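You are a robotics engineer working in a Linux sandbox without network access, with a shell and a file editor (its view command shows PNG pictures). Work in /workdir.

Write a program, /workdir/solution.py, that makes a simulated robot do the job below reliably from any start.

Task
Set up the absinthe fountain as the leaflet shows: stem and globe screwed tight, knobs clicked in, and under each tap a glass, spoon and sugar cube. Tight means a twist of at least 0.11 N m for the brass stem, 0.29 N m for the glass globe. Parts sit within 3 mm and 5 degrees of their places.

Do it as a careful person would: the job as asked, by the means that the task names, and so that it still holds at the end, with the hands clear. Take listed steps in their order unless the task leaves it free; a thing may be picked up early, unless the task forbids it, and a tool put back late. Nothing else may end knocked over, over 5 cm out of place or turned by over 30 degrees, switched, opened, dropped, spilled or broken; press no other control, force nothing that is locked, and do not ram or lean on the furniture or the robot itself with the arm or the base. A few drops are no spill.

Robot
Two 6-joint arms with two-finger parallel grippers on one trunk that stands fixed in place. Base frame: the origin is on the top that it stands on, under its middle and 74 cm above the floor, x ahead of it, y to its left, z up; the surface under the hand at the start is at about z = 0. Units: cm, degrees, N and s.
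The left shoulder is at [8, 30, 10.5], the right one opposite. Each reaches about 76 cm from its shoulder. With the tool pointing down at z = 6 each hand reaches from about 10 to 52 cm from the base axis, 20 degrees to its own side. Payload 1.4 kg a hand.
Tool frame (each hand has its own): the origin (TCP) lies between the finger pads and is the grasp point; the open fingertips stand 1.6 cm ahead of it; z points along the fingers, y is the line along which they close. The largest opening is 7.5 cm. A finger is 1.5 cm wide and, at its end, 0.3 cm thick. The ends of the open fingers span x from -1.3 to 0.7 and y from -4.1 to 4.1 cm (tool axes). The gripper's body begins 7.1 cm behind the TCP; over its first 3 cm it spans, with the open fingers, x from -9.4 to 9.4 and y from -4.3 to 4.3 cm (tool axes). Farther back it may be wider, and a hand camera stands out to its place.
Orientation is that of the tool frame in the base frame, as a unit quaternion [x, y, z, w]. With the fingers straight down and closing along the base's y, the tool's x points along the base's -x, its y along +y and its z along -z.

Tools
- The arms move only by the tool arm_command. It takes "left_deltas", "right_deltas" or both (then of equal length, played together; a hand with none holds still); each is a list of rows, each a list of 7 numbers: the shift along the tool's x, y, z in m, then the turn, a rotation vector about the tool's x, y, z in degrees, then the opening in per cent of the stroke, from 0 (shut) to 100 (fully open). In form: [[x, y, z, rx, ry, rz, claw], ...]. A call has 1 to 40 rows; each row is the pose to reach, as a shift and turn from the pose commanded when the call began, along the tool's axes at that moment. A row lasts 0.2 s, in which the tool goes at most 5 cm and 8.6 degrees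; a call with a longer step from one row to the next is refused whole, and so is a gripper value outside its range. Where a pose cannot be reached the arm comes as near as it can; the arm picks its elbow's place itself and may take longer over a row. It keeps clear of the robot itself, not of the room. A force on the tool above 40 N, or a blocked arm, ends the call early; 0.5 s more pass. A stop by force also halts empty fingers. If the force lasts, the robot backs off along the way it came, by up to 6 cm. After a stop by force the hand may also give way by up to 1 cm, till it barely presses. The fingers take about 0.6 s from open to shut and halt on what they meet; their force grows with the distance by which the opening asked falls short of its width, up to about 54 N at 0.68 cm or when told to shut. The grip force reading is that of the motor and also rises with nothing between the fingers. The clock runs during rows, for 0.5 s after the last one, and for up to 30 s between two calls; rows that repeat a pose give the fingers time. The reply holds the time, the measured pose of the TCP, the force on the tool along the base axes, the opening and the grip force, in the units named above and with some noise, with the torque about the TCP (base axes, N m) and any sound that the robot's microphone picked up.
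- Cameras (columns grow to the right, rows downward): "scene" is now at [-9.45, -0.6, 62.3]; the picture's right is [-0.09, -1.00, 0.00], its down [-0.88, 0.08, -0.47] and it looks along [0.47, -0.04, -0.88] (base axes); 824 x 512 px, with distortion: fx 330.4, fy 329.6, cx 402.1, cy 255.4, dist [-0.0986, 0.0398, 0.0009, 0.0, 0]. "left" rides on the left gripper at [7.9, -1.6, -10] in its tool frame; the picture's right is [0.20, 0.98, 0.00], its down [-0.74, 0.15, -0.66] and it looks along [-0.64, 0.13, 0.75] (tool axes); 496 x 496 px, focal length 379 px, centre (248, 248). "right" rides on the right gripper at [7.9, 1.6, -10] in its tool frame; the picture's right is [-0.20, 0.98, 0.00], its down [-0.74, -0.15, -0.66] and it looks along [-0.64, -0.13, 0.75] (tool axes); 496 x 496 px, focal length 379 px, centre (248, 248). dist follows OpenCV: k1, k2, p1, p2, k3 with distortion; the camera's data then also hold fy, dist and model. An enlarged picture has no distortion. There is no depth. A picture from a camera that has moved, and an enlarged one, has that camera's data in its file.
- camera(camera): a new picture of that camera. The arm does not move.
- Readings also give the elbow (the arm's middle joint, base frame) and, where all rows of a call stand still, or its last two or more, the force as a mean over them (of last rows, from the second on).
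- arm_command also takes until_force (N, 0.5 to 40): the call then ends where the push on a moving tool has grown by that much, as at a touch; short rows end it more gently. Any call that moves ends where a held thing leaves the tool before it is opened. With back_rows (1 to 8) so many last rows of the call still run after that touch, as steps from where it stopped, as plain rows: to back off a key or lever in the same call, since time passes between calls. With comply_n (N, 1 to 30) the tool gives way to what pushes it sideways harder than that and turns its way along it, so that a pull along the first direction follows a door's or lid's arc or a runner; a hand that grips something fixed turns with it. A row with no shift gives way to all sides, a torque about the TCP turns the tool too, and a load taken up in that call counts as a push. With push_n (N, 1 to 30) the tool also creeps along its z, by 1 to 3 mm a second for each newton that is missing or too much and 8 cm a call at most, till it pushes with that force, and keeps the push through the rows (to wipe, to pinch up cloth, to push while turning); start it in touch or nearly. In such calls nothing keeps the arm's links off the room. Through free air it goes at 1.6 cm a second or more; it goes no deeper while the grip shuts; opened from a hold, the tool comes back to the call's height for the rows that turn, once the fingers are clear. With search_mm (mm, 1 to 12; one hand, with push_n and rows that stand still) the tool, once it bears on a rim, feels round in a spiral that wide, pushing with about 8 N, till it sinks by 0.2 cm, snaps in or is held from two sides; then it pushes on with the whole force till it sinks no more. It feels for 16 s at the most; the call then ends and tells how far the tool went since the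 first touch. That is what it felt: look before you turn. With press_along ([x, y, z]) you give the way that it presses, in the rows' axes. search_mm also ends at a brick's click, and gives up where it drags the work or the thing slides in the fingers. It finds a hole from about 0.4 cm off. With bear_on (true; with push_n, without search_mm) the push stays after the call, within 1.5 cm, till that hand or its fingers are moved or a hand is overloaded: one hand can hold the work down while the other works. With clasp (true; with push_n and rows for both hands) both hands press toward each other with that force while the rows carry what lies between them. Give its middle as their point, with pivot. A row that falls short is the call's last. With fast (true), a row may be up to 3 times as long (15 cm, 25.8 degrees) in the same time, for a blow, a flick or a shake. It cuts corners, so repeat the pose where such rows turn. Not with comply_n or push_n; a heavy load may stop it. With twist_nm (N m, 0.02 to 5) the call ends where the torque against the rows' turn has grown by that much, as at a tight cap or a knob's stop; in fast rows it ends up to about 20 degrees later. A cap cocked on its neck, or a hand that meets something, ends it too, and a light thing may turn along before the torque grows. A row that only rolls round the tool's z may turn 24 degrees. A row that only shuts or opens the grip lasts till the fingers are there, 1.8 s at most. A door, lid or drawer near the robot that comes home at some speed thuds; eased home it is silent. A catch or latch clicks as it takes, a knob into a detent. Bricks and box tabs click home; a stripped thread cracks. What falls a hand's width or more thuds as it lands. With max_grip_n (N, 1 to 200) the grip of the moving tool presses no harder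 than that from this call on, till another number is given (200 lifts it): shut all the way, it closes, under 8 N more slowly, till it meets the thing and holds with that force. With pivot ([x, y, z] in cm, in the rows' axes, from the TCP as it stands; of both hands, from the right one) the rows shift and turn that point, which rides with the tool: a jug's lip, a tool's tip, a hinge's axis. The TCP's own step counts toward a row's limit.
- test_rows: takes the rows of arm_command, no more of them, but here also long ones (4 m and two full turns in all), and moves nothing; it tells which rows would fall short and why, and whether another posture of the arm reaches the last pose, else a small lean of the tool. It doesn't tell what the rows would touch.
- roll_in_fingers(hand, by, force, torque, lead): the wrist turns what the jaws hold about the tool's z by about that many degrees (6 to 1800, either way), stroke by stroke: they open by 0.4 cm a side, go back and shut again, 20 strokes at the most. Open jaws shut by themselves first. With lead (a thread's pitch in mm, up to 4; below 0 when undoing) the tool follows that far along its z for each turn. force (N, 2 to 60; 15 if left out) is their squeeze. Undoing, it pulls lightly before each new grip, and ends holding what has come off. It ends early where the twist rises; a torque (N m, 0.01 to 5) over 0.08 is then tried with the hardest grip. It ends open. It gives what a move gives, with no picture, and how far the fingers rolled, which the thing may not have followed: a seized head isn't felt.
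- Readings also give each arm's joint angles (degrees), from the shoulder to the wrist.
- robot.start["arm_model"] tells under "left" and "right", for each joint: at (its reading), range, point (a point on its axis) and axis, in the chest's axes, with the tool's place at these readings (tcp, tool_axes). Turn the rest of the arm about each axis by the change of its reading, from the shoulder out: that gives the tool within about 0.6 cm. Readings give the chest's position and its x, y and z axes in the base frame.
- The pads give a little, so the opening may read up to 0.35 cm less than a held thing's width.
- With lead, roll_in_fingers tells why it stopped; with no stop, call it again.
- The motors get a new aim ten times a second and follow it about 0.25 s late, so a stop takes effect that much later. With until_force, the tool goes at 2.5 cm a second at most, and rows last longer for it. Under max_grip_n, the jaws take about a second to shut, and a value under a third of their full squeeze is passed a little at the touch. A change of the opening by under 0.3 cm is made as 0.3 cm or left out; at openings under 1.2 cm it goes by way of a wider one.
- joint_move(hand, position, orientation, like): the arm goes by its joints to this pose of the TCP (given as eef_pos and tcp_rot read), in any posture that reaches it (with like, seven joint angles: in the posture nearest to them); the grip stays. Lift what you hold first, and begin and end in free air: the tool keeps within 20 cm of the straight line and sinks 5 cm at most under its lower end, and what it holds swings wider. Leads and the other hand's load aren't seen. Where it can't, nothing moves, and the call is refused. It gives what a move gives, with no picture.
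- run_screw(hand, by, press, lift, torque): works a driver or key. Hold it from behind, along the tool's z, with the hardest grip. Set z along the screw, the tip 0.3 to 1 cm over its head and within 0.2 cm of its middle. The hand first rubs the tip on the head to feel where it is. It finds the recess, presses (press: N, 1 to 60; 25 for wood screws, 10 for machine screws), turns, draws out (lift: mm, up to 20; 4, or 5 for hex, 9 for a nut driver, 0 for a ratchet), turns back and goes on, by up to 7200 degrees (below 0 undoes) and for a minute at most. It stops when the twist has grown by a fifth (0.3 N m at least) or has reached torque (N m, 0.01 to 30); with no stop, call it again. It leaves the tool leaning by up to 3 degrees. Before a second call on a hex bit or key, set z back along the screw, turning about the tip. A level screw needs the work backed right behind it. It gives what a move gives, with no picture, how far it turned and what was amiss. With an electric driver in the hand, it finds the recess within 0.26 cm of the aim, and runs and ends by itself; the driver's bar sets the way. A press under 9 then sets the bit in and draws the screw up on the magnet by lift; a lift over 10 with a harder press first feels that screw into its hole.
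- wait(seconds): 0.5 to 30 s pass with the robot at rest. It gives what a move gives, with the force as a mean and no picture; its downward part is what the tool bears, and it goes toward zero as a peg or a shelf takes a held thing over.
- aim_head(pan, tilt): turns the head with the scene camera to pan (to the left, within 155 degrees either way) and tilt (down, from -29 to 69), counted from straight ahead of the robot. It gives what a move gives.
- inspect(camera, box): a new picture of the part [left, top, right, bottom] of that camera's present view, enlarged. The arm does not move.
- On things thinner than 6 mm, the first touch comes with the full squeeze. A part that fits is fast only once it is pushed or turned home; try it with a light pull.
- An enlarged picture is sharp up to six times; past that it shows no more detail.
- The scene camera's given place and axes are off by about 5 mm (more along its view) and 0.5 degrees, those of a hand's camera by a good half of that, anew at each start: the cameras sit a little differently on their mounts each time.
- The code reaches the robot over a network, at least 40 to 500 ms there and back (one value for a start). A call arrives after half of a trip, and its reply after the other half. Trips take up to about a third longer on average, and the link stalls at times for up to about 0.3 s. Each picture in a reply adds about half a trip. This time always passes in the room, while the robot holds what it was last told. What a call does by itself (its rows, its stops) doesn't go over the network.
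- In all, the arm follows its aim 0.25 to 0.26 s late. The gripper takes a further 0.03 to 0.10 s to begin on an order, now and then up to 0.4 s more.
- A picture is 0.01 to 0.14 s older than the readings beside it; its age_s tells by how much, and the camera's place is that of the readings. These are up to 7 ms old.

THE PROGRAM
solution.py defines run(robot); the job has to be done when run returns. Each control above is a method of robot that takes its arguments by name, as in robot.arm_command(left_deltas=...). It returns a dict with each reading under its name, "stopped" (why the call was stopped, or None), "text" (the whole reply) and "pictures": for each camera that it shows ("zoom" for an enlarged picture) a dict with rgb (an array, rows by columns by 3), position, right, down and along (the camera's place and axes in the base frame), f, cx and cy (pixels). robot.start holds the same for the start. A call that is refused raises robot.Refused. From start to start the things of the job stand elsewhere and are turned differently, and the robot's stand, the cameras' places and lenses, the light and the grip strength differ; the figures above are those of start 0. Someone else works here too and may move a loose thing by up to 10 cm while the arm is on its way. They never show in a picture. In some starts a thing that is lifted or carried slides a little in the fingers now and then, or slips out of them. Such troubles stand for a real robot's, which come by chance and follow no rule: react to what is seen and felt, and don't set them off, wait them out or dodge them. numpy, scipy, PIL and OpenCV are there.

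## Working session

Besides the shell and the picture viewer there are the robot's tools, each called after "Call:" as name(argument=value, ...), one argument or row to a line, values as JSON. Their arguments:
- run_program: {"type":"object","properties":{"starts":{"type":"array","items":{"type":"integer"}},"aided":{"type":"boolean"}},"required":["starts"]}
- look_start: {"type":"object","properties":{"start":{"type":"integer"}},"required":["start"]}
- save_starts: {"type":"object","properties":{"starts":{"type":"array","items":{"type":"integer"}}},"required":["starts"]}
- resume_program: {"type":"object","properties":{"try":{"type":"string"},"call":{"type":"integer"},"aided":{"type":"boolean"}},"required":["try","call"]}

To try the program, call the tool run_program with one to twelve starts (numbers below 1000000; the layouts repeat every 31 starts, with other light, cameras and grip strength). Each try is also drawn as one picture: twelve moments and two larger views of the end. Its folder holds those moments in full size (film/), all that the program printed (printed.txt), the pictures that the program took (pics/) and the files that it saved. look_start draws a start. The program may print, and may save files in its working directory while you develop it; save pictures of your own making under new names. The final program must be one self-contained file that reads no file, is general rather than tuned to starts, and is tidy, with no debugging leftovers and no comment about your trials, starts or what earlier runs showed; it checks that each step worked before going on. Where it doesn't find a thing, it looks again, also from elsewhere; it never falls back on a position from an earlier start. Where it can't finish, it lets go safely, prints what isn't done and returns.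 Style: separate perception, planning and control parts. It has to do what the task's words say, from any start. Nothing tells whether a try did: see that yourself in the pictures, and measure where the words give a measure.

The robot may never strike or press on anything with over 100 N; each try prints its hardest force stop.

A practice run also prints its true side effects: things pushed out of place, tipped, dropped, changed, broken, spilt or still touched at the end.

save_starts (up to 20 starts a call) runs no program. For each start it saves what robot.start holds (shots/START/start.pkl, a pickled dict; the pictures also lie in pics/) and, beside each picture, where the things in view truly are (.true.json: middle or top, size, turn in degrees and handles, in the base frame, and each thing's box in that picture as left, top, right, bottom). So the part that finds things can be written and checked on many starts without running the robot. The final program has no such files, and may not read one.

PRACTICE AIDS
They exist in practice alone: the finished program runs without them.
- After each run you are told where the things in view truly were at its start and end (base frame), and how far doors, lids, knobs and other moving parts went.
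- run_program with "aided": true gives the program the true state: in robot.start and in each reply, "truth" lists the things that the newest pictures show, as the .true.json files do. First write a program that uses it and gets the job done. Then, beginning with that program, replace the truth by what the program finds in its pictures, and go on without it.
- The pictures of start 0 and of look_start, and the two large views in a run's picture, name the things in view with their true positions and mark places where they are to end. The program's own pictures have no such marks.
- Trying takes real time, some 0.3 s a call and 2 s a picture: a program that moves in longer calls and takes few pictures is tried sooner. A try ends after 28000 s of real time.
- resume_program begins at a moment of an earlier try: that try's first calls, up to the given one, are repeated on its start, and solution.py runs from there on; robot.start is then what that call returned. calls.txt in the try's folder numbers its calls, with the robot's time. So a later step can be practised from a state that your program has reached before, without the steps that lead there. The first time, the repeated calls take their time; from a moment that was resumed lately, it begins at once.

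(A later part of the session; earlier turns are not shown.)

```bash
cd /workdir && cat src/47_grasps.py src/48_places.py
```

```text
# ------------------------------------------------------------------------------------------------
# Planning: grasps and stops
# ------------------------------------------------------------------------------------------------

LENS = (7.9, 0, -10)   # about where a hand's camera is, in the tool frame
LIFT = 2.0   # a thing is lifted and lowered by this much straight up


class Grip:
    """A family of grasps on one kind of thing: tool poses in the thing's frame.

    A spot is a point of the thing and how far ahead of the grasp point it lies. Tilts count from
    fingers that point down the thing's axis. Each row of `poses` is one grasp, repeated for all the
    thing's like turns. The open hand comes and goes by `back`. A grip that is not `firm` only
    serves to move a thing about on the table. In a `flat` one the pads square the thing up. For a
    thin thing the fingertips go farther by `press`, to bear on what it lies on.
    """

    def __init__(self, kind, width, force, spots, tilts, best_tilt, ways=(np.eye(4),), spare=0.9, back=3.5,
                 firm=True, flat=False, press=0):
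        self.width, self.force, self.opening = width, force, min(OPENING, width + 2 * spare)
        self.back, self.firm, self.flat, self.press = back, firm, flat, press
        shut, opened = finger_balls(width), np.vstack([finger_balls(self.opening), hand_balls(1)])
        poses, costs = [], []
        for (rank, (spot, depth)), tilt, way in itertools.product(enumerate(spots), tilts, ways):
            pose = shift(*spot) @ way @ rot_y(180 - tilt) @ shift(0, 0, -depth)
            gaps = [(SHAPES[kind].distance(apply(pose, b[:, :3])) - b[:, 3]).min() for b in (shut, opened)]
            if (gaps[0] > -0.1 or not firm) and gaps[1] > 0.2:
                hidden = hidden_by([Thing("fingers", Frame(pose), fingers_shape(width))], SHAPES[kind].skin,
                                   apply(pose, LENS)).mean()
                poses.append(TURNS[kind] @ pose)
                costs.append(min(abs(tilt - best_tilt) / 30, 1.5) + 0.5 * rank + 3 * hidden + 4 * (not firm) + 20 * press)
        self.poses, self.costs = np.array(poses), np.array(costs)


def on_axis(*spots):
    return [((0, 0, height), depth) for height, depth in spots]


SIDEWAYS = (54, 62, 70, 78, 86, 98, 112, 126, -72, -84, -96, -110, -124)
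ACROSS = rot_z([90, 270])
GRIPS = {
    "stem": [Grip("stem", 2.44, 50, on_axis((6.8, 0.55), (8.8, 0.55)), SIDEWAYS, 64, back=4.5),
             Grip("stem", 2.44, 50, on_axis((7.3, 1.15)), (*range(45, 150, 15), *range(-135, -40, 15)), 90,
                  spare=0.65, firm=False)],
    "glass": [Grip("glass", 5.8, 18, on_axis((9.0, 0)), (-15, 0, 12, 24, 36, 48, 60, 74, 88, -60, -74, -88), 20,
                   back=4.5),
              Grip("glass", 4.55, 18, on_axis((5.5, 0.3)), (75, 95, 115, -85, -105), 90, spare=1, back=4.5, firm=False)],
    "spoon": [Grip("spoon", 1.0, 25, [((0, -6.9, 0.1), 0.8)], (-36, -24, -12, 0, 12, 24, 33, 42), 10, ACROSS, 0.8, 2.5),
              *(Grip("spoon", width, 25, [((0, y, 0.1), depth) for depth in (1.3, 1.75)], (-12, 0, 12), 0, ACROSS,
                     0.7, 2.5, press=0.35) for width, y in ((1.0, -6.9), (3.3, 0)))],
    "cube": [Grip("cube", 1.6, 10, on_axis((1.05, 1.1), (1.15, 1.25)), (-15, 0, 12, 24, 34, 44, 52, 60, 68), 5,
                  spare=0.55, back=2.5, flat=True)],
    "crossarm": [Grip("crossarm", 3.3, 40, on_axis((1.9, 0.3), (2.5, 1.1)), (10, 24, 34, 43, 50), 35,
                      rot_z(range(0, 180, 15)))],
    "knob": [Grip("knob", 1.76, 50, on_axis((2.7, 1.05), (2.7, 1.28)), SIDEWAYS, 62, spare=0.7, back=3),
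             Grip("knob", 1.9, 20, on_axis((2.7, 1.28)), (75, 100, 128), 90, rot_x([-30, 30, 150, 210]), 1.0, 3, False),
             Grip("knob", 3.6, 20, on_axis((1.8, 1.28)), (75, 100, 128), 90, rot_x([-90, 90]), 0.7, 3, False)],
    "globe": [Grip("globe", 5.4, 40, on_axis((10.5, 0.5)), (15, 40, 50, 60, 70, 80, 90, -70, -90), 62, back=4.5)],
    "lid": [Grip("lid", 1.56, 35, on_axis((3.15, 0.95), (3.3, 1.2)), (0, 20, 40, 48, 52, 56), 50, back=2.5)],
}
TWISTS = {
    "stem": Grip("stem", 2.44, 50, on_axis((6.8, 0.3), (8.8, 0.3)), (36, 44, 52, 60, 70, 80), 55, back=4),
    "globe": Grip("globe", 5.4, 40, on_axis((10.5, 0.3)), (40, 48, 56, 64, 72, 80), 60, back=4),
}
HOVER = 0.5
PUSH = Grip("knob", 0, 30, on_axis((KNOB_HEIGHT + HOVER, 1.6)), range(-28, 44, 4), 0, spare=0, back=2.5)


def pose_costs(space, grip, tools, lift, caution=0):
    """What it costs to take or leave a thing with the tool at these poses; infinite where it can't.

    A caution of 1 widens the margins, and one of -1 narrows them.
    """
    shape, tools, least_room = tools.shape[:-2], tools.reshape(-1, 4, 4), 2.5 + 2 * caution
    stages = [(0, 0, grip.opening, 0.08), (0, lift, grip.width, 0.5), (grip.back, 0, grip.opening, 0.5),
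              (grip.back / 2, 0, grip.opening, 0.2), (0, lift / 2, grip.width, 0.2)]
    balls = np.vstack([finger_balls(grip.opening)[:8], hand_balls(space.arm.side)[[0, 3, -1]]])
    alive = np.flatnonzero((tools[:, 2, :3] @ balls[:, :3].T + tools[:, 2, 3:] > balls[:, 3] - 0.1).all(1))
    costs = np.zeros(len(tools))
    for check in (False, True):
        for back, up, width, needed in stages if check else stages[:3]:
            q = space.arm.solve(shift(0, 0, up) @ tools[alive] @ shift(0, 0, -back))
            room = np.minimum(space.arm.room(q) if check else joint_room(q), 81 - np.abs(q[:, 4]))
            alive, q, room = alive[room > least_room], q[room > least_room], room[room > least_room]
            if check and len(alive):
                gaps = space.clearance(q, width)
                spare = np.maximum(gaps - needed - caution * (0.1 + 0.4 * needed), 0)
                costs[alive] += 2 / room + (q[:, 4] / 170) ** 2 + 0.25 * np.maximum(2 - gaps, 0) + 0.2 / (spare + 0.25)
                costs[alive] += sum(2 * np.exp(-(norm((q - bad) * EFFORT) / 7) ** 2) for bad in space.arm.mishaps)
                alive = alive[spare > 0]
    result = np.full(len(tools), np.inf)
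    result[alive] = costs[alive]
    return result.reshape(shape)


class Goal:
    """Where a thing is to go: equally good poses, on the base if one is given, each with a cost.

    The thing comes straight down from `lift` above.
    """

    def __init__(self, poses, base=None, lift=LIFT, costs=0):
        self.local, self.base, self.lift = np.reshape(poses, (-1, 4, 4)), base, lift
        self.costs = np.broadcast_to(costs, len(self.local))

    @property
    def poses(self):
        return self.local if self.base is None else self.base.pose @ self.local

    @property
    def pose(self):
        return self.poses[0]

    def only(self, index):
        return Goal(self.local[index], self.base, self.lift)


Hold = collections.namedtuple("Hold", "arm grip grasp")
Route = collections.namedtuple("Route", "cost hold first_stop")


def cheapest_chain(first, last, holding, links, detour):
    """The cheapest run of holds that changes at up to three stops: its cost, first hold and stops."""
    reached, trail, best = first, [], (np.inf, None, [])
    for _ in range(3):
        arrivals = reached + links
        departures = (arrivals.min(1) + detour)[:, None] + links + holding
        trail.append((arrivals.argmin(1), departures.argmin(0)))
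        reached = departures.min(0)
        if (reached + last).min() < best[0]:
            hold, halts = (reached + last).argmin(), []
            for came_with, halted_at in reversed(trail):
                halts.insert(0, halted_at[hold])
                hold = came_with[halts[0]]
            best = (reached + last).min(), hold, halts
    return best


class Planner:
    """Finds how a thing gets to its goal: with which arm and grasp, and by which stops on the table."""

    def __init__(self, arms, things, eye):
        self.arms, self.things, self.eye = arms, things, eye
        self.spots, self.table = np.zeros((0, 2)), np.zeros((0, 2))
        self.fences, self.caution = [UNSEEN], 0

    def mark_out(self):
        """Takes the table to lie between the parts seen so far, and keeps the arms from going far beyond them."""
        self.spots = np.vstack([self.spots] + [t.corners()[:, :2] for t in self.things if t.kind in PARTS | FLOORS])
        sides = ConvexHull(self.spots).equations
        grid = np.array(list(itertools.product(np.arange(14, 52, 4.0), np.arange(*REACH[:, 1], 4.0))))
        self.table = grid[(grid @ sides[:, :2].T + sides[:, 2]).max(1) < 1]
        right, left = self.spots[:, 1].min(), self.spots[:, 1].max()
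        known = [right, left] + [thing.position[1] for thing in self.things if thing.kind in BULK]
        self.fences = [fence((REACH[1, 0], 200), (-200, 200)), fence((-200, -28), (-200, 200)),
                       fence((-200, 200), (-200, min(right - 30, -62))), fence((-200, 200), (max(left + 30, 62), 200)),
                       flank((-200, min(known) - 10)), flank((max(known) + 10, 200))]

    def imagine(self, gone=(), added=(), caution=None):
        """A planner for the table as it will be without some things and with others."""
        planner = copy.copy(self)
        planner.things = [thing for thing in self.things if thing not in gone] + list(added)
        planner.caution = self.caution if caution is None else caution
        return planner

    def space(self, arm, without=None, other_parked=True):
        """The arm's free space. What rides on a thing is left out with it."""
        other = self.arms[arm is self.arms[0]]
        things = [thing for thing in self.things if not (without and thing.frame.rides_on(without.frame))]
        things += [Thing(thing.kind, thing.frame, BULK[thing.kind]) for thing in things if thing.kind in BULK]
        things += [other.guard] + (other.parked_body() if other_parked else other.body())
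        return Space(arm, things + self.fences)

    def viewpoints(self, arm, point, thing=None):
        """Postures in which a hand's camera looks down at a point, on a thing or not, the handiest first."""
        random, count = np.random.default_rng(0), 8000
        tools = (rot_z(random.uniform(-180, 180, count)) @ rot_y(random.uniform(130, 205, count))
                 @ rot_z(random.normal(0, 20, count)))
        sight = tools[:, :3, :3] @ arm.mount[:3, :3] @ unit([0, -0.33, 1])
        reach = random.uniform(24, 55, count)
        eyes = point - reach[:, None] * sight
        tools[:, :3, 3] = eyes - tools[:, :3, :3] @ arm.mount[:3, 3]
        q = arm.solve(tools)
        blockers = [other for other in self.things if thing and other is not thing and not other.holds(point)]
        blockers += [each.pedestal for each in self.arms]
        good = (arm.room(q) > 6) & (sight[:, 2] < -0.3) & ~hidden_by(blockers, eyes, point)
        q, gaps = q[good], self.space(arm).clearance(q[good], OPENING)
        costs = reach[good] + 20 * sight[good, 2] - 6 * gaps
        return q[gaps > 2][np.argsort(costs[gaps > 2])[:60]]

    def vantage(self, point, thing=None):
        """The arm that best looks at a point, and its viewpoints."""
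        options = {arm: self.viewpoints(arm, point, thing)[:30] for arm in self.arms}
        arm = max(options, key=lambda arm: len(options[arm]) - 0.2 * norm(arm.foot[:3, 3] - point))
        return arm, options[arm]

    def landmark(self, arm):
        """The thing by which an arm is best calibrated, the base before all, and viewpoints on it."""
        things = [thing for kind in ("base", "crossarm", "stem", "glass", "spoon", "lid", "globe")
                  for thing in self.things if thing.kind == kind and not any(a.held is thing for a in self.arms)]
        options = [(thing, self.viewpoints(arm, thing.middle)) for thing in things]
        return max(options, key=lambda option: min(len(option[1]), 20))

    def goal_costs(self, space, grip, goal, grasps, in_hand=False):
        """The cost of each grasp (rows) at each of a goal's poses (columns)."""
        tools = goal.poses @ grasps[:, None]
        costs = pose_costs(space, grip, tools, goal.lift, -1 if in_hand else self.caution) + goal.costs
        good = np.isfinite(costs)
        if good.any() and goal.base:
            costs[good] += 1.5 * space.shades(space.arm.solve(tools[good]), goal.pose[:3, 3], self.eye)
        return costs if grip.firm or not goal.base else costs + np.inf

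    def stops(self, thing, goal):
        """Poses in which a thing could be set down on the way, the handiest first, and their costs.

        A held thing can also go back to where it was taken from.
        """
        others = [other for other in self.things if other is not thing]
        if thing.kind == "spoon":
            poses = [glass.pose @ rot_z(yaw) @ shift(0, 0, GLASS_HEIGHT) for glass in others
                     if glass.kind == "glass" and lean(glass.pose) < 5 for yaw in range(0, 360, 20)]
            others, margin = [other for other in others if other.kind != "glass"], 0.8
        else:
            attitudes = RESTS[thing.kind][:1]
            attitudes += [rest for rest in RESTS[thing.kind][1:] if abs(lean(rest) - lean(thing.pose)) < 20]
            turned = [rot_z(yaw) @ attitude for attitude in attitudes
                      for yaw in range(0, 360 // len(TURNS[thing.kind]) if lean(attitude) < 1 else 360, 30)]
            poses = shift(*self.table.T, 0)[:, None] @ np.array(turned)
            others, margin = others + [POLE] + [arm.guard for arm in self.arms], 2.5
        poses = np.reshape(poses, (-1, 4, 4))
        outline = thing.shape.skin[::len(thing.shape.skin) // 30 + 1]
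        poses = poses[distances(others, apply(poses, outline), np.zeros(len(outline)), -FAR) > margin]
        costs = 5 + 0.02 * (norm(poses[:, :3, 3] - thing.position) + norm(poses[:, :3, 3] - goal.pose[:3, 3]))
        order = np.argsort(costs + np.random.default_rng(0).exponential(1.5, len(costs)))
        sources = np.reshape([arm.source for arm in self.arms if arm.held is thing], (-1, 4, 4))
        return np.vstack([sources, poses[order]]), np.append([6] * len(sources), costs[order])

    def route(self, thing, goal, by_stops=True):
        """The best way to the goal from the table or from the hand that holds the thing, or None."""
        spaces = {arm: self.space(arm, thing) for arm in self.arms}
        held = next((Hold(arm, arm.grip, inverse(thing.frame.pose)) for arm in self.arms if arm.held is thing), None)
        families = [(arm, grip, grip.poses[:, 0], False) for arm in self.arms for grip in GRIPS[thing.kind]]
        holding = np.concatenate([grip.costs for _, grip, *_ in families])
        holds, first = [], []
        for arm, grip, *_ in families:
            costs = pose_costs(spaces[arm], grip, thing.pose @ grip.poses, LIFT, self.caution) + (np.inf if held else 0)
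            holds += [Hold(arm, grip, row[turn]) for row, turn in zip(grip.poses, costs.argmin(1))]
            first += list(costs.min(1) + grip.costs)
        if held:
            families.append((held.arm, held.grip, held.grasp[None], True))
            holds, first, holding = holds + [held], first + [0], np.append(holding, np.inf)

        def leaving(where):
            return np.concatenate([self.goal_costs(spaces[arm], grip, where, grasps, in_hand)
                                   for arm, grip, grasps, in_hand in families])

        first, last = np.array(first), leaving(goal).min(1)
        if np.isfinite(first + last).any():
            return Route((first + last).min(), holds[(first + last).argmin()], goal)
        if not by_stops or np.isinf(first).all() or np.isinf(last).all():
            return None
        (stops, detours), turns = self.stops(thing, goal), TURNS[thing.kind]
        links, cost = np.zeros((0, len(holds))), np.inf
        while len(links) < min(len(stops), 600):
            costs = leaving(Goal(stops[len(links):len(links) + 40, None] @ turns))
            links = np.vstack([links, costs.reshape(len(holds), -1, len(turns)).min(2).T])
            cost, hold, halts = cheapest_chain(first, last, holding, links, detours[:len(links)])
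            if np.isfinite(cost) and len(links) >= 120 * len(halts) - 40:
                break
        return Route(cost, holds[hold], Goal(stops[halts[0]] @ turns)) if np.isfinite(cost) else None

    def hold(self, thing, grip):
        """The handiest hold on a thing that is to stay about where it is, and its cost."""
        best = np.inf, None
        for arm in self.arms:
            costs = pose_costs(self.space(arm, thing), grip, thing.pose @ grip.poses, 0.7) + grip.costs[:, None]
            if costs.min() < best[0]:
                best = costs.min(), Hold(arm, grip, grip.poses.reshape(-1, 4, 4)[costs.argmin()])
        return best

    def staging(self, thing, goal, present):
        """Poses on the table, free now as well, from which a thing will get to its goal in one go."""
        both = self.imagine(added=[other for other in present.things if other not in self.things])
        others = self.imagine([thing])
        handy = (pose for pose in both.stops(thing, goal)[0][:300]
                 if others.route(Thing(thing.kind, Frame(pose)), goal, False))
        return np.array(list(itertools.islice(handy, 20)))

    def stroke(self, thing):
        """The best hold to turn an upright part clockwise, or None, and by how many degrees at a time."""
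        grip, best = TWISTS[thing.kind], (np.inf, None, 0)
        for arm in self.arms:
            costs = pose_costs(self.space(arm, thing), grip, thing.pose @ grip.poses, 0.4)
            worst = np.maximum.accumulate([np.roll(costs, steps, 1) for steps in range(11)])[3:]
            total = worst + grip.costs[:, None] + 30 / np.arange(3, 11)[:, None, None]
            steps, row, turn = np.unravel_index(total.argmin(), total.shape)
            if total.min() < best[0]:
                best = total.min(), Hold(arm, grip, grip.poses[row, turn]), 10 * (steps + 3)
        return best[1:]

    def push(self, knob):
        """The hold in which pushing a knob strains the wrist least, or None. Fingertips on top serve best."""
        best = np.inf, None
        for arm, grip in itertools.product(self.arms, (PUSH, GRIPS["knob"][0])):
            grasps = grip.poses.reshape(-1, 4, 4)
            costs = pose_costs(self.space(arm, None if grip is PUSH else knob), grip, knob.pose @ grasps, 0.5)
            q = arm.solve(knob.pose @ grasps)
            pressing = arm.pressing(q, knob.position, 18)
            costs += np.abs(pressing - q).max(1) / 2 + (-joint_room(pressing)).clip(0) + 5 * (grip is not PUSH)
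            if costs.min() < best[0]:
                best = costs.min(), Hold(arm, grip, grasps[costs.argmin()])
        return best[1]


# ------------------------------------------------------------------------------------------------
# Planning: the leaflet's places, and which part goes to which
# ------------------------------------------------------------------------------------------------

RIM = SLAB_TOP + GLASS_HEIGHT
HUB_SEAT = BOSS_TOP + STEM_COLLAR
GLOBE_SEAT = HUB_SEAT + HUB_HEIGHT

SCREWED = {"stem": 0.3, "globe": 0.5}   # twists to be read at the wrist in N m, with room for its friction

# How a part in its place may be off: along and about its own axes.
ON_PIN, ON_LEVEL = (0.02, 0.02, 0.25, 0.15, 0.15, 0.01), (0.25, 0.25, 0.02, 0.2, 0.2, 4)
FREEDOM = {"stem": ON_PIN, "glass": ON_LEVEL, "spoon": ON_LEVEL, "cube": ON_LEVEL, "knob": ON_PIN, "globe": ON_PIN,
           "crossarm": (0.02, 0.02, 0.2, 0.3, 0.3, 3), "lid": (0.15, 0.15, 0.15, 3, 3, 0.01)}


class Place:
    """A part's pose in the base's frame, the place that it rests on, and the thing that is in it.

    The part is lowered from `lift` above its goal, which lies `proud` above the pose.
    """

    def __init__(self, kind, x, z, lift, under=None, proud=0.0):
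        self.kind, self.pose, self.lift, self.under, self.proud = kind, shift(x, 0, z), lift, under, proud
        self.thing, self.done = None, False

    def carrier(self, base):
        """The thing that the part is measured from, and its pose in that thing's frame."""
        if self.kind in ("knob", "lid") and self.under.thing:
            return self.under.thing, inverse(self.under.pose) @ self.pose
        return base, self.pose

    def drift(self, base):
        """For a spoon or a cube: how far the part that it lies on stands from its own place."""
        if self.kind not in ("spoon", "cube") or not self.under.thing:
            return np.zeros(3)
        return (inverse(base.pose) @ self.under.thing.pose - self.under.pose)[:3, 3] * [1, 1, 0]

    def goal(self, base):
        """It goes halfway with the drift. The lid may come in aslant, since a hand hardly reaches down from so high."""
        carrier, pose = self.carrier(base)
        pose = shift(*self.drift(base) / 2) @ pose
        leans = np.array([0, 6, 12] if self.kind == "lid" else [0])[:, None]
        raised = pose @ shift(0, 0, self.proud + SHAPES[self.kind].bounds[1, 0] * np.sin(np.radians(leans)))
        turns = TURNS[self.kind]
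        return Goal(raised @ turns @ rot_y(-leans), carrier, self.lift, np.repeat(0.4 * leans, len(turns)))

    def seat(self, thing, base, height=0.0):
        """Says that a thing is in this place, or so much above it."""
        carrier, pose = self.carrier(base)
        self.thing, thing.frame.parent = thing, carrier.frame
        thing.frame.reset(shift(0, 0, height) @ pose, FREEDOM[self.kind])

    def error(self, base):
        """How far the part is from its place, with the drift or without, in cm and degrees."""
        carrier, pose = self.carrier(base)
        return max(misfit(self.kind, self.thing.pose, carrier.pose @ shift(*drift) @ pose)
                   for drift in (np.zeros(3), self.drift(base)))

    def is_right(self, base, places):
        """Stricter while a part is easy to get at. The crossarm is swung straight once its knobs are in."""
        distance, angle = self.error(base)
        later = [place for place in places[places.index(self):] if place.thing and place.kind != self.kind]
        borne = sum(place.done for place in places if place.under is self)
        limit = (4.5, 4.5, 1.2, 2.0)[borne] if self.kind == "crossarm" else 3.5
        return distance < (0.25 if later or self.kind in SCREWED else 0.18) and angle < limit


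def leaflet_places():
    """The places in the order of the leaflet's steps."""
    stem = Place("stem", 0, BOSS_TOP, 2.3, proud=0.35)
    glasses = [Place("glass", x, SLAB_TOP, 2) for x in (-RING_X, RING_X)]
    spoons = [Place("spoon", glass.pose[0, 3], RIM, 1.5, glass) for glass in glasses]
    cubes = [Place("cube", spoon.pose[0, 3], RIM + SPOON_THICKNESS, 1.5, spoon) for spoon in spoons]
    crossarm = Place("crossarm", 0, HUB_SEAT, 5.3, stem)
    knobs = [Place("knob", x, HUB_SEAT + SOCKET_TOP - KNOB_PIN, 2.6, crossarm) for x in (-SOCKET_X, SOCKET_X)]
    globe = Place("globe", 0, GLOBE_SEAT, 2, crossarm, proud=0.3)
    lid = Place("lid", 0, GLOBE_SEAT + GLOBE_HEIGHT - LID_PLUG, 2, globe)
    return [stem, *glasses, *spoons, *cubes, crossarm, *knobs, globe, lid]


Rehearsal = collections.namedtuple("Rehearsal", "cost thing place stuck after")


def rehearse(planner, base, things, places):
    """Tries in the mind each order in which like things may go to their places, and returns the best.

    It tells which thing goes first and where, which get stuck, and how the table is afterward.
    """
    for by_stops in (False, True):
        options = []
        for ordered, filled in itertools.product(*map(itertools.permutations, (things, places))):
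            cost, stuck, ahead = 0, [], planner
            for thing, place in zip(ordered, filled):
                route = ahead.route(thing, place.goal(base), by_stops)
                cost += route.cost if route else 60 + 10 * (thing is ordered[0])
                stuck += [] if route else [(thing, place, ahead)]
                ahead = ahead.imagine([thing], [Thing(thing.kind, Frame(base.pose @ place.pose))])
            options.append(Rehearsal(cost, ordered[0], filled[0], stuck, ahead))
        best = min(options, key=lambda option: option.cost)
        if not best.stuck:
            break
    return best


def foresee(planner, base, things, places):
    """Rehearses the rest of the job with wide margins: what it costs, and which things get stuck."""
    planner, cost, stuck = planner.imagine(caution=1), 0, []
    for kind, group in itertools.groupby(places, lambda place: place.kind):
        like = [thing for thing in things if thing.kind == kind]
        if like:
            step = rehearse(planner, base, like, list(group))
            planner, cost, stuck = step.after, cost + step.cost, stuck + step.stuck
    return cost, stuck


def hemmed_in(planner, base, things, places):
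    """The things that the half-built fountain will put out of reach, each with better spots for it.

    The spoons' handles may point to either side; while none is laid, the better side is taken.
    """
    spoons = [place for place in places if place.kind == "spoon"]
    options = []
    for _ in range(2 if len(spoons) == 2 else 1):
        for place in spoons if len(spoons) == 2 else ():
            place.pose = place.pose @ rot_z(180)
        options.append((*foresee(planner, base, things, places), [place.pose for place in spoons]))
    _, stuck, poses = min(options, key=lambda option: option[0])
    for place, pose in zip(spoons, poses):
        place.pose = pose
    for thing, place, ahead in stuck:
        spots = ahead.staging(thing, place.goal(base), planner) if thing.kind != "spoon" else []
        if len(spots):
            yield thing, Goal(spots[:, None] @ TURNS[thing.kind])
```

```bash
cd /workdir && cat src/60_job.py
```

```text
# ------------------------------------------------------------------------------------------------
# The job
# ------------------------------------------------------------------------------------------------

PATIENCE = 16   # setbacks at one place before giving up; half as many once its part is in it
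STAGINGS = 4    # rounds of moving parts to where they can be reached


class Job:
    """Follows the leaflet, checks each step, and goes back to whatever is not right."""

    def __init__(self, robot):
        self.rig = Rig(robot)
        self.scout = Scout(self.rig)
        self.base, self.things = self.scout.base, self.scout.things
        self.planner = Planner(self.rig.arms, self.things, self.rig.head_pose[:3, 3])
        self.hands = Hands(self.rig, self.planner, self.scout)
        self.places, self.last_seen = leaflet_places(), {}
        self.stagings, self.snaps_before = STAGINGS, {}

    def run(self):
        """A part that is in its place but cannot be put quite right does not hold up the later steps."""
        setbacks, misfits = collections.Counter(), collections.Counter()
        while True:
            place = next((place for place in self.places
                          if not place.done and not (place.thing and misfits[place] >= PATIENCE / 2)), None)
            if setbacks[place] >= PATIENCE:
                break
            try:
                self.find_all(place)
                if place:
                    self.fill(place)
                elif self.finish():
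                    break
            except Setback as setback:
                print(f"Setback: {setback}")
                setbacks[place] += 1
                misfits[place] += bool(place and place.thing)
                self.recover(setback, setbacks[place] % 2 == 0)
        self.wind_up()

    # Finding

    def find_all(self, place):
        """Makes sure that the parts are known, at least those for this place."""
        if self.base not in self.things:
            self.scout.find_base()
            for sight in self.scout.survey():
                self.scout.gather(sight, LEAST)
            self.last_seen = dict.fromkeys(self.scout.missing(), self.base.position)
            if not self.last_seen:
                self.planner.mark_out()
        self.follow_base()
        if any(arm.held for arm in self.rig.arms):
            return
        if self.last_seen or (place and place.kind in self.scout.missing()):
            self.look_again()
        if place and not place.thing and not self.loose(place.kind):
            raise Setback(f"no {place.kind} was found")

    def clear_view(self):
        for arm in self.rig.arms:
            self.hands.rise(arm, 8 * (norm(arm.q - PARKED) > 8))
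            self.hands.park(arm)

    def follow_base(self):
        """Finds the base again if it is lost."""
        if "base" in self.last_seen:
            if not self.scout.follow_base(14):
                self.clear_view()
                if not self.scout.follow_base(30):
                    raise Setback("the base was not found")
            del self.last_seen["base"]

    def look_again(self):
        """Looks for missing parts near where they were, and then farther afield."""
        scout, places = self.scout, self.last_seen
        self.search_near(places)
        if scout.missing():
            self.clear_view()
            self.planner.fences += [STANDING] * any(kind in TALL for kind in scout.missing())
            self.search_near(places)
            self.search_afield(list(places.values()))
        self.planner.mark_out()
        self.last_seen = {}
        scout.fruitless = scout.fruitless + 1 if scout.missing() else 0
        if scout.fruitless:
            scout.phantoms.clear()
        self.hands.vouched = {thing for kind, spot in places.items() for thing in scout.all(kind)
                              if norm(thing.middle - spot) < 0.8}

    def search_near(self, places):
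        for kind, spot in places.items():
            if kind in self.scout.missing():
                self.rig.face(spot)
                self.search(self.scout.head_sight(self.rig.pan), around(spot, 15))

    def search_afield(self, spots):
        """Looks all round with the head, then from above with the hands, beginning at some spots."""
        scout, hands = self.scout, self.hands
        for sight in scout.survey() if scout.missing() else ():
            self.search(sight, REACH)
        spots = [spot * [1, 1, 0] for spot in spots]
        spots += list(scout.blind_spots(spots[0] if spots else self.base.position)[:14])
        for spot in itertools.takewhile(lambda _: scout.missing(), spots):
            arm, postures = self.planner.vantage(spot)
            for posture in far_apart(postures, scout.fruitless % 4 + 1)[-1:]:
                hands.bring_out(arm)
                hands.travel(arm, posture, opening=OPENING)
                self.search(scout.hand_sight(arm), around(spot, 22))

    def search(self, sight, area):
        """Takes in the missing parts that a sight shows, lying any way, if a close look bears them out."""
        scout, known = self.scout, list(self.things)
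        scout.gather(sight, scout.missing(), area, True)
        for thing in [thing for thing in self.things if thing not in known and thing.kind in PARTS]:
            if self.hands.measure(thing) < 0.4 - 0.05 * scout.fruitless:
                scout.strike_off(thing)

    def loose(self, kind):
        return [thing for thing in self.scout.all(kind) if all(place.thing is not thing for place in self.places)]

    def guides(self, place):
        """What the cameras go by near a place: the base, the stem and what the part rests on."""
        near = dict.fromkeys([self.places[0], place.under])
        return [self.base] + [other.thing for other in near if other and other is not place and other.thing]

    # The steps

    def fill(self, place):
        """Does what is still to do at a place, or at a like one that is better done first."""
        arm = None
        if place.thing is None:
            free = [other for other in self.places if other.kind == place.kind and other.thing is None]
            held = [arm.held for arm in self.rig.arms if arm.held]
            if held and held[0].kind != place.kind:
                return self.put_aside(held[0])
            if self.stagings and not held:
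                self.stage()
            _, thing, place, *_ = rehearse(self.planner, self.base, held or self.loose(place.kind), free)
            self.snaps_before[place] = self.rig.snaps
            arm = self.insert(thing, place)
        elif place.kind not in (*SCREWED, "knob"):
            arm = self.adjust(place)
        if place.kind in SCREWED:
            arm = self.hands.screw(place.thing, SCREWED[place.kind], self.guides(place))
            place.seat(place.thing, self.base)
        elif place.kind == "knob":
            if self.rig.snaps == self.snaps_before[place]:
                arm = self.hands.click(place.thing, self.guides(place))
            if self.rig.snaps == self.snaps_before[place]:
                raise Setback("the knob has not clicked")
            place.seat(place.thing, self.base)
        place.done = True
        for each in self.rig.arms:
            each.snags, each.mishaps = [], []
        self.review(arm)
        if not place.done:
            raise Setback(f"the {place.kind} is not quite in its place")

    def stage(self):
        """Moves the parts that would be out of reach when their turn comes."""
        while self.stagings:
            self.stagings -= 1
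            free = [place for place in self.places if place.thing is None]
            things = [thing for kind in PARTS for thing in self.loose(kind)]
            moves = 0
            for thing, spots in hemmed_in(self.planner, self.base, things, free):
                if self.planner.route(thing, spots):
                    self.hands.set_down(*self.hands.bring(thing, spots))
                    moves += 1
            self.stagings *= moves > 0

    def insert(self, thing, place):
        """Brings a part to its place and leaves it there, not yet turned or pushed home."""
        hands, guides = self.hands, self.guides(place)
        arm, goal = hands.bring(thing, place.goal(self.base))
        if place.kind in SCREWED:
            hands.line_up(arm, goal, 1.15, guides)
            hands.feel_in(arm, goal, 0.75, 0.25)
        elif place.kind == "crossarm":
            hands.line_up(arm, goal, 4.5, guides)
            hands.lower(arm, goal, 3.3)
            hands.feel_in(arm, goal, 3.0, 0.15)
        elif place.kind == "knob":
            place.under.thing.frame.reset(spread=FREEDOM["crossarm"])
            hands.line_up(arm, goal, 1.7, guides, 0.05)
            for height in (1.2, 0.7, 0.2):
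                hands.lower(arm, goal, height)
        else:
            hands.line_up(arm, goal, 1.1 if place.kind == "lid" else 0.7, guides)
            hands.lower(arm, goal, 0.03 if place.kind == "glass" else 0.1)
        try:
            hands.let_go(arm)
        finally:
            if not arm.held:
                place.seat(thing, self.base, 0.15 * (place.kind in (*SCREWED, "knob")))
        return arm

    def adjust(self, place):
        """Puts right a part that is nearly in its place. Swinging the crossarm may loosen the globe."""
        hands, thing, guides = self.hands, place.thing, self.guides(place)
        knobs = [other.thing for other in self.places if other.kind == "knob" and other.done]
        if place.kind == "crossarm" and knobs:
            for other in self.places:
                other.done &= other.kind != "globe"
            return hands.swing(thing, knobs, guides + [thing])
        hold, goal = hands.hold_on([thing])[1], place.goal(self.base)
        goal = goal.only(np.argmin([gap(thing.pose, pose)[1] for pose in goal.poses]))
        try:
            hands.take(thing, hold, 0.6, guides)
            hands.set_down(hold.arm, goal, guides, 0.1)
        finally:
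            if hold.arm.held:
                place.thing = None
            elif thing.frame.parent is None:
                place.seat(thing, self.base)
        return hold.arm

    def put_aside(self, thing):
        stops = self.planner.stops(thing, Goal(thing.pose))[0][:100]
        self.hands.set_down(*self.hands.bring(thing, Goal(stops[:, None] @ TURNS[thing.kind])))

    # Checking

    def review(self, arm=None):
        """Measures the base and the parts on it anew, and notes which are not in their places."""
        rig, base = self.rig, self.base
        filled = [place for place in self.places if place.thing]
        parts = [place.thing for place in filled]
        rig.face(base.position)
        frame = rig.head_frame()
        views = [rig.head_view(frame, np.vstack([thing.corners() for thing in [base] + parts]))]
        views += [rig.hand_view(arm)] if arm else []
        stand(base, base.pose, 0.3, 2)
        for place in filled:
            place.thing.frame.reset(spread=scatter(FREEDOM[place.kind]) / 6)
        self.hands.look(arm or rig.arms[0], [base] + parts, views)
        self.scout.fix_base()
        self.hands.confirm(base, views)
        doubtful = []
        for place in filled:
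            frame = place.thing.frame
            before = frame.pose, frame.covariance
            borne, seen = revise(views, place.thing, self.things, scatter(FREEDOM[place.kind]))
            if (borne < 0.35 and seen > 0.6) or not place.is_right(base, self.places):
                doubtful.append(place)
                frame.reset(*before)
        for place in doubtful:
            self.examine(place)

    def examine(self, place):
        """Settles by a close look whether a part is in its place."""
        thing, spread = place.thing, scatter(FREEDOM[place.kind])
        others = [self.base] + [other.thing for other in self.places if other.thing and other is not place]
        views = self.hands.close_views(thing, others)
        thing.frame.reset(spread=spread / 3)
        Fit([(view, part) for part in others + [thing] for view in views], self.things)
        borne, seen = revise(views, thing, self.things, spread)
        if borne < 0.3 and seen > 0.6:
            self.forget(thing)
        place.done = place.done and place.is_right(self.base, self.places)

    def finish(self):
        """Whether a last look, with the hands out of the way, finds nothing new to put right."""
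        done = [place for place in self.places if place.done]
        for arm in self.rig.arms:
            self.hands.park(arm)
        self.review()
        return all(place.done for place in done)

    # Setbacks

    def recover(self, setback, afresh):
        """Gets the hands clear after a setback, forgets what is not where it was, and looks for harm done.

        To begin afresh, what is held is put down.
        """
        hands, lost = self.hands, setback.thing if isinstance(setback, Lost) else None
        doubtful = [place for place in self.places if lost and place.thing is lost]
        jolted = any(arm.snags or arm.held for arm in self.rig.arms)
        try:
            for arm in self.rig.arms:
                arm.mishaps.append(arm.q)
                if arm.held and (arm.held is lost or arm.width < arm.grip.width / 2):
                    lost, arm.held = arm.held, None
                    doubtful = [place for place in self.places if place.thing is None and place.kind == lost.kind
                                and norm(self.base.pose @ place.pose[:, 3] - lost.pose[:, 3]) < 1.5]
                    for place in doubtful:
                        place.seat(lost, self.base)
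            if lost in self.things and not doubtful:
                self.forget(lost)
            for arm in self.rig.arms:
                self.rig.relax(arm)
                if arm.engaged and not arm.held:
                    hands.let_go(arm)
                elif arm.held or (arm.snags and norm(arm.q - PARKED) > 8):
                    hands.rise(arm, 3)
            self.follow_base()
            for arm in self.rig.arms:
                if arm.held:
                    hands.look_in_hand(arm)
                    if afresh or doubtful:
                        self.put_aside(arm.held)
            for place in doubtful:
                self.examine(place)
            if jolted and self.base in self.things and not any(arm.held for arm in self.rig.arms):
                self.review()
        except Setback as further:
            print(f"Setback: {further}")

    def forget(self, thing):
        self.stagings = STAGINGS
        self.last_seen[thing.kind] = thing.middle
        if thing is not self.base:
            self.scout.strike_off(thing)
        for place in self.places:
            if place.thing is thing:
                place.thing, place.done = None, False

    def wind_up(self):
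        """Lets go safely, takes the hands away and says what is not done."""
        for arm in self.rig.arms:
            with contextlib.suppress(Setback):
                if arm.held:
                    self.put_aside(arm.held)
            with contextlib.suppress(Setback):
                if arm.held:
                    self.hands.abandon(arm)
                elif arm.engaged:
                    self.hands.let_go(arm)
            with contextlib.suppress(Setback):
                self.hands.park(arm)
        undone = [place.kind for place in self.places if not place.done]
        print("Not done: " + ", ".join(undone) if undone else "The fountain is set up.")


def run(robot):
    job = Job(robot)
    job.rig.park_both()
    job.run()
```

```bash
cd /workdir && cat src/40_arm.py src/50_rig.py
```

```text
# ------------------------------------------------------------------------------------------------
# Planning: the arms
# ------------------------------------------------------------------------------------------------

LOWER = np.array([-140, -88, 28, -88, -88, -118.0])
UPPER = np.array([140, 118, 175, 88, 88, 118.0])
RAISED = np.array([0, -10, 80, 40, 0, 0.0])
PARKED = np.array([0, -24, 76, -14, 0, 0.0])
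UPPER_ARM, FOREARM, WRIST = np.array([0, 0, 26.4]), np.array([-6, 0, 24.5]), np.array([0, 0, 7.4])
TOOL = np.array([4.4, 0, 16.63])

# How far an arm's readings may be off: the place and lean of its foot, then its six joints.
ARM_SPREAD = np.array([1.1, 0.7, 0.4, 0.5, 0.7, 0.3, 0.6, 0.6, 0.8, 2.6, 1.9, 2.6])
STIFFNESS = np.array([80, 80, 80, 10, 10, 10.0])   # of the joints, in N m a radian
WEIGHTS = {"stem": 1.7, "glass": 1.1, "crossarm": 1.6, "globe": 2.6}   # in N; the other parts are light
ARM_PLAY = np.diag(np.square([0.08] * 3 + [math.radians(0.25)] * 3))


def link_frames(foot, q):
    """The frames of the six links and of the tool, for any number of postures."""
    q = np.moveaxis(np.asarray(q, float), -1, 0)
    joints = [rot_z(q[0]), shift(2, 0, 0) @ rot_y(q[1]), shift(*UPPER_ARM) @ rot_y(q[2]),
              shift(*FOREARM) @ rot_y(q[3]), shift(*WRIST) @ rot_x(q[4]), rot_z(q[5]), shift(*TOOL)]
    return list(itertools.accumulate(joints, np.matmul, initial=foot))[1:]


def joint_angles(T):
    """The postures that put the tool at poses given from the arm's foot, or as near as the arm gets."""
    wrist = T[..., :3, 3] - T[..., :3, :3] @ TOOL
    swing = np.degrees(np.arctan2(wrist[..., 1], wrist[..., 0]))
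    M = rot_z(-swing) @ T
    pitch = (np.arctan2(M[..., 0, 2], M[..., 2, 2]) + 1) % (2 * np.pi) - 1
    ahead, high = norm(wrist[..., :2]) - 2 - WRIST[2] * np.sin(pitch), wrist[..., 2] - WRIST[2] * np.cos(pitch)
    a, b = norm(UPPER_ARM), norm(FOREARM)
    bend = np.arccos(np.clip((ahead ** 2 + high ** 2 - a * a - b * b) / (2 * a * b), -1, 1))
    shoulder = np.arctan2(ahead, high) - np.arctan2(b * np.sin(bend), a + b * np.cos(bend))
    elbow = bend + math.atan2(-FOREARM[0], FOREARM[2])
    rest = [shoulder, elbow, pitch - shoulder - elbow, -np.arcsin(np.clip(M[..., 1, 2], -1, 1)),
            np.arctan2(M[..., 1, 0], M[..., 1, 1])]
    return np.stack([swing] + [np.degrees(angle) for angle in rest], -1)


def joint_room(q):
    return np.minimum(q - LOWER, UPPER - q).min(-1)


class Arm:
    """One arm: its readings, and what the cameras have shown about where it truly is."""

    def __init__(self, name, side):
        self.name, self.side = name, side
        self.foot = shift(6, 30 * side, 10.5)
        self.error, self.doubt = np.zeros(len(ARM_SPREAD)), np.diag(ARM_SPREAD ** 2)
        self.slack = np.eye(4)
        self.frame = Frame()
        self.lens = Frame(parent=self.frame)
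        self.q = self.reading = self.width = self.aim = None
        self.held = self.grip = self.source = None   # what it holds, how, and where that was taken from
        self.seat = None                             # the held thing's pose in the hand, and its covariance
        self.opening, self.engaged = OPENING, False
        self.snags, self.mishaps = [], []            # postures in which it met something, or anything went wrong
        self.palm = Thing("palm", self.frame, PALM)
        self.pedestal = Thing("pedestal", Frame(self.foot), PEDESTAL)
        self.guard = Thing("guard", Frame(self.foot), GUARD)
        self.lens_mount = Thing("lens mount", self.frame, lens_mount_shape(side))
        self.link_shapes = [Shape().solid(rod(a - 0.7 * r * unit(np.subtract(b, a)),
                                              b + 0.7 * r * unit(np.subtract(b, a)), r))
                            for _, a, b, r in LINKS]

    def read(self, reply):
        self.reading = pose_of(Rotation.from_quat(reply[self.name + "_tcp_rot"]).as_matrix(),
                               reply[self.name + "_eef_pos"])
        self.width = reply[self.name + "_width"]
        self._update()

    def _update(self):
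        self.q = self._posture(self.error)
        self.frame.reset(self.present())

    def _foot_as_read(self, error):
        return self.foot @ from_twist(np.concatenate([error[:3], np.radians(error[3:6])]))

    def _posture(self, error):
        """The true posture behind the present reading, if that has these errors."""
        return joint_angles(inverse(self._foot_as_read(error)) @ self.reading @ self.slack) - error[6:]

    def as_read(self, q):
        """What the tool's pose reads as when the arm truly stands in a posture."""
        return link_frames(self._foot_as_read(self.error), q + self.error[6:])[-1] @ inverse(self.slack)

    def links(self, q):
        return link_frames(self.foot, q)

    def tool(self, q):
        return self.links(q)[-1]

    def present(self):
        return self.tool(self.q)

    def solve(self, T):
        return joint_angles(inverse(self.foot) @ T)

    def room(self, q):
        """Degrees left to a joint's limit, truly and as read, or till the wrist is over the arm's foot."""
        pitches = np.radians(np.cumsum(q[..., 1:4], -1))
        links = np.array([UPPER_ARM, FOREARM, WRIST])
        out = 2 + np.sin(pitches) @ links[:, 2] + np.cos(pitches) @ links[:, 0]
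        return np.min([joint_room(q), joint_room(self.solve(self.as_read(q))) + 0.5, 2 * (out - 8.5)], 0)

    def _screws(self, q, point):
        """How each joint (rows) shifts a point of the tool, in m, and turns the tool."""
        frames = self.links(q)
        axes = np.stack([frame[..., :3, k] for frame, k in zip(frames, (2, 1, 1, 1, 0, 2))], -2)
        levers = point[..., None, :] - np.stack([frame[..., :3, 3] for frame in frames[:6]], -2)
        return np.concatenate([np.cross(axes, levers / 100), axes], -1)

    def pressing(self, q, point, down, twist=0):
        """What to command so that the soft joints, held at q, press down on a point and twist clockwise."""
        return q - np.degrees(self._screws(q, point) @ [0, 0, down, 0, 0, twist] / STIFFNESS)

    def bearing(self, q):
        """What to command so that the soft joints stand at q under the weight of what the hand holds."""
        if not self.held:
            return q
        middle = apply(self.held.frame.pose, self.held.shape.bounds.mean(0))
        return self.pressing(q, (self.tool(q) @ [*middle, 1])[..., :3], -WEIGHTS.get(self.held.kind, 0))

    def _sensitivity(self):
        """How the tool's true pose changes with each of the errors."""
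        reading, columns = self.as_read(self.q), []
        for nudge in 0.01 * np.eye(len(self.error)):
            error = self.error + nudge
            changed = link_frames(self._foot_as_read(error), self.q + error[6:])[-1] @ inverse(self.slack)
            columns.append(to_twist(inverse(changed) @ reading) / 0.01)
        return np.column_stack(columns)

    def loosen(self):
        """Frees the tool's frame for a fit, as far as it is in doubt."""
        self.slack = np.eye(4)
        self._update()
        J = self._sensitivity()
        self.frame.reset(spread=J @ self.doubt @ J.T + ARM_PLAY)

    def learn(self):
        """Takes what a fit made of the tool's frame into the arm's model; the slack takes the rest."""
        frame = self.frame
        gain = self.doubt @ self._sensitivity().T @ np.linalg.inv(frame.covariance)
        self.error = self.error + gain @ to_twist(inverse(frame.expected) @ frame.pose)
        self.doubt = self.doubt - gain @ (frame.covariance - frame.posterior) @ gain.T
        self.doubt = self.doubt + np.diag((0.02 * ARM_SPREAD) ** 2)
        self.slack = inverse(self.reading) @ self.as_read(self.solve(frame.pose))
        self._update()

    def fingers(self):
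        return Thing("fingers", self.frame, fingers_shape(round(self.width, 1)))

    def _body(self, q, frame):
        frames = self.links(q)
        links = [Thing("link", Frame(frames[link[0]]), shape) for link, shape in zip(LINKS, self.link_shapes)]
        hand = [Thing(part.kind, frame, part.shape) for part in (self.palm, self.lens_mount, self.fingers())]
        return hand + links + [self.pedestal]

    def body(self):
        """The arm as it stands now, as things."""
        return self._body(self.q, self.frame)

    def parked_body(self):
        return self._body(PARKED, Frame(self.tool(PARKED)))


# ------------------------------------------------------------------------------------------------
# Control: moves and pictures
# ------------------------------------------------------------------------------------------------

class Setback(Exception):
    """A move or a look did not go as planned."""


class Lost(Setback):
    """A thing is not where it was thought to be."""

    def __init__(self, thing):
        super().__init__(f"the {thing.kind} is not where it was")
        self.thing = thing


HEAD_TILT = 55


def pan_to(point):
    return float(np.clip(heading(point - [-3, 0, 0]), -75, 75))


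class Rig:
    """The robot's controls, with the arms' models and the head camera's calibration."""

    def __init__(self, robot):
        self.robot = robot
        self.arms = [Arm("left", 1), Arm("right", -1)]
        self.head_error, self.home_pan, self.snaps = np.eye(4), None, 0
        self._note(robot.start)
        self.head_picture = robot.start["pictures"]["scene"]
        self.head_pose = camera_pose(self.head_picture)
        for arm in self.arms:
            arm.picture = robot.start["pictures"][arm.name]
            arm.mount = inverse(arm.reading) @ camera_pose(arm.picture)
            arm.lens.reset(arm.mount, (0.3, 0.25))

    def _note(self, reply):
        self.pan, self.tilt = reply["head pan, tilt"]
        for arm in self.arms:
            arm.read(reply)

    def call(self, control, **arguments):
        try:
            reply = getattr(self.robot, control)(**arguments)
        except self.robot.Refused as refusal:
            raise Setback(f"{control} was refused: {refusal}") from None
        if "left_eef_pos" in reply:
            self._note(reply)
        self.snaps += "snap" in reply["text"].partition("heard")[2]
        return reply

    def other(self, arm):
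        return self.arms[arm is self.arms[0]]

    # Moves

    def rows(self, arm, postures, openings=None, touching=False, **options):
        """Plays postures as rows; openings are in cm.

        In free air they count from where the arm stands, which makes up for its sag. After a call
        in touch with something they count from the last aim, which lies beyond what is touched.
        """
        openings = np.broadcast_to(arm.opening if openings is None else openings, len(postures))
        start, *aims = arm.as_read(arm.bearing(np.array([self.aim(arm), *postures])))
        rows = []
        for T, opening in zip(inverse(start) @ aims, openings):
            twist = to_twist(T)
            rows.append([*(twist[:3] / 100), *np.degrees(twist[3:]), min(100, 100 * opening / OPENING)])
        reply = self.call("arm_command", **{arm.name + "_deltas": np.array(rows).tolist()}, **options)
        arm.opening = float(openings[-1])
        stopped = reply["stopped"] or ""
        arm.aim = postures[-1] if touching and not stopped else None
        if "left the tool" in stopped and arm.held:
            raise Lost(arm.held)
        if "blocked" in stopped or "force" in stopped or "leant on" in reply["text"]:
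            arm.snags.append(arm.q)
            raise Setback(f"the {arm.name} arm met something")
        if "out of reach" in reply["text"] and gap(arm.present(), arm.tool(postures[-1]))[0] > 2:
            arm.snags.append(arm.q)
            raise Setback(f"the {arm.name} arm fell short")
        if stopped and not ("twist_nm" in options and "torque" in stopped):
            raise Setback(f"the {arm.name} arm was {stopped}")
        return reply

    def aim(self, arm):
        return arm.q if arm.aim is None else arm.aim

    def ease(self, arm, posture, step=1.5, **options):
        """Brings the aim to a posture in small steps, in touch with something."""
        start = self.aim(arm)
        count = min(int(np.abs(posture - start).max() / step) + 1, 38)
        return self.rows(arm, list(np.linspace(start, posture, count + 1)[1:]) + [posture], touching=True, **options)

    def relax(self, arm):
        """Takes the aim back to where the arm stands, so that it no longer presses."""
        if arm.aim is not None:
            self.ease(arm, arm.q)
            arm.aim = None

    def follow(self, arm, legs, pace=1.0, rest=1, opening=None):
        """Moves along legs of postures, easing in and out of each."""
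        self.relax(arm)
        timed = []
        for leg in legs:
            T = arm.as_read(leg)
            turns = Rotation.from_matrix(np.swapaxes(T[:-1, :3, :3], 1, 2) @ T[1:, :3, :3]).magnitude()
            efforts = np.maximum(norm(np.diff(T[:, :3, 3], axis=0)) / 3.6, np.degrees(turns) / 7) / pace
            effort = np.concatenate([[0], np.cumsum(efforts + 1e-6)])
            pieces = math.ceil(effort[-1] / 32)
            count = math.ceil(effort[-1] / pieces) + 2
            speeds = np.minimum(np.minimum(np.arange(1, count + 1), np.arange(count, 0, -1)), 3)
            for piece in range(pieces):
                marks = (piece + np.cumsum(speeds) / speeds.sum()) * effort[-1] / pieces
                timed.append(list(np.column_stack([np.interp(marks, effort, joint) for joint in leg.T])))
        timed[-1] += timed[-1][-1:] * rest
        while timed:
            postures = timed.pop(0)
            while timed and len(postures) + len(timed[0]) <= 40:
                postures += timed.pop(0)
            self.rows(arm, postures, opening)

    def line(self, arm, target, step=0.5, turn=2.0):
        """Postures along the straight way from the tool's present pose to a target."""
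        start = arm.present()
        postures = arm.solve(np.array([start] + straight(start, target, step, turn)))
        if arm.room(postures).min() < -1 or gap(start, target)[0] > 7:
            raise Setback("a straight move is out of reach")
        return postures

    def glide(self, arm, target, pace=0.35, within=None):
        """Moves the tool straight to a pose and, if asked, trims it to within so many cm."""
        self.follow(arm, [self.line(arm, target)], pace)
        for _ in range(4) if within else ():
            distance, angle = gap(arm.present(), target)
            if distance < within and angle < 6 * within:
                break
            if distance > 2.5:
                raise Setback(f"the {arm.name} hand did not get there")
            self.rows(arm, [arm.solve(target)] * 2)

    def grip(self, arm, opening, force=None):
        """Opens or shuts the fingers where the hand stands."""
        limit = {} if force is None else {"max_grip_n": force}
        return self.rows(arm, [self.aim(arm)] * 2, opening, arm.aim is not None, **limit)

    # Pictures

    def aim_head(self, pan):
        if abs(pan - self.pan) + abs(HEAD_TILT - self.tilt) > 1:
            self.call("aim_head", pan=float(pan), tilt=HEAD_TILT)
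            self.head_picture = self.call("camera", camera="scene")["pictures"]["scene"]
            self.head_pose = camera_pose(self.head_picture)

    def face(self, point):
        """Turns the head so that it sees a point, if possible as it stood when it was calibrated."""
        pan = pan_to(point)
        if abs(pan - self.home_pan) < 40:
            self.aim_head(self.home_pan)
        elif abs(pan - self.pan) > 25:
            self.aim_head(pan)

    def head_frame(self):
        """The head camera's pose. Its calibration holds best at the pan where it was made."""
        if self.home_pan is None:
            return Frame(self.head_pose @ self.head_error, (0.5, 0.5, 1.0, 0.5, 0.5, 0.5))
        return Frame(self.head_pose @ self.head_error, [0.03 + 0.007 * abs(self.pan - self.home_pan)] * 2)

    def _enlarged(self, camera, picture, pose, points, margin):
        """A picture of the part of a camera's view that holds the points, or None if they are outside."""
        size = np.array(picture["rgb"].shape[1::-1])
        low, high = 0 * size, size
        if points is not None:
            local = apply(inverse(pose), points)
            flat = local[:, :2] / np.maximum(local[:, 2:], 1)
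            k1, k2 = picture.get("dist", (0, 0))[:2]
            square = (flat * flat).sum(1, keepdims=True).clip(0, 2.5)
            pixels = flat * (1 + k1 * square + k2 * square ** 2) * picture["f"] + [picture["cx"], picture["cy"]]
            pad = margin * picture["f"] / max(norm(local).mean(), 1)
            low, high = np.maximum(pixels.min(0) - pad, 0), np.minimum(pixels.max(0) + pad, size)
            if (high - low).min() < 4:
                return None
            half = max(((high - low) / size).max(), 1 / 6) * size / 2
            centre = np.clip((low + high) / 2, half, size - half)
            low, high = centre - half, centre + half
        return self.call("inspect", camera=camera, box=[int(round(v)) for v in (*low, *high)])["pictures"]["zoom"]

    def head_view(self, frame, points=None, margin=1.5):
        """A view from the head, enlarged round the points, or None."""
        picture = self._enlarged("scene", self.head_picture, frame.world, points, margin)
        if picture is None:
            return None
        blockers = [thing for arm in self.arms for thing in arm.body()]
        return View(picture, Frame(inverse(self.head_pose) @ camera_pose(picture), None, frame), blockers)

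    def hand_view(self, arm, points=None, margin=1.5):
        """A view from a hand, enlarged round the points if there are any, or None."""
        if points is None:
            picture = self.call("camera", camera=arm.name)["pictures"][arm.name]
        else:
            picture = self._enlarged(arm.name, arm.picture, arm.lens.world, points, margin)
        if picture is None:
            return None
        frame = Frame(inverse(arm.reading @ arm.mount) @ camera_pose(picture), None, arm.lens)
        return View(picture, frame, [arm.palm, arm.fingers()] + self.other(arm).body())

    def park_both(self):
        """Folds both arms back from the start, out of the head camera's way."""
        for posture in (RAISED, PARKED):
            for arm in self.arms:
                self.follow(arm, [np.linspace(arm.q, posture, 20)])
```

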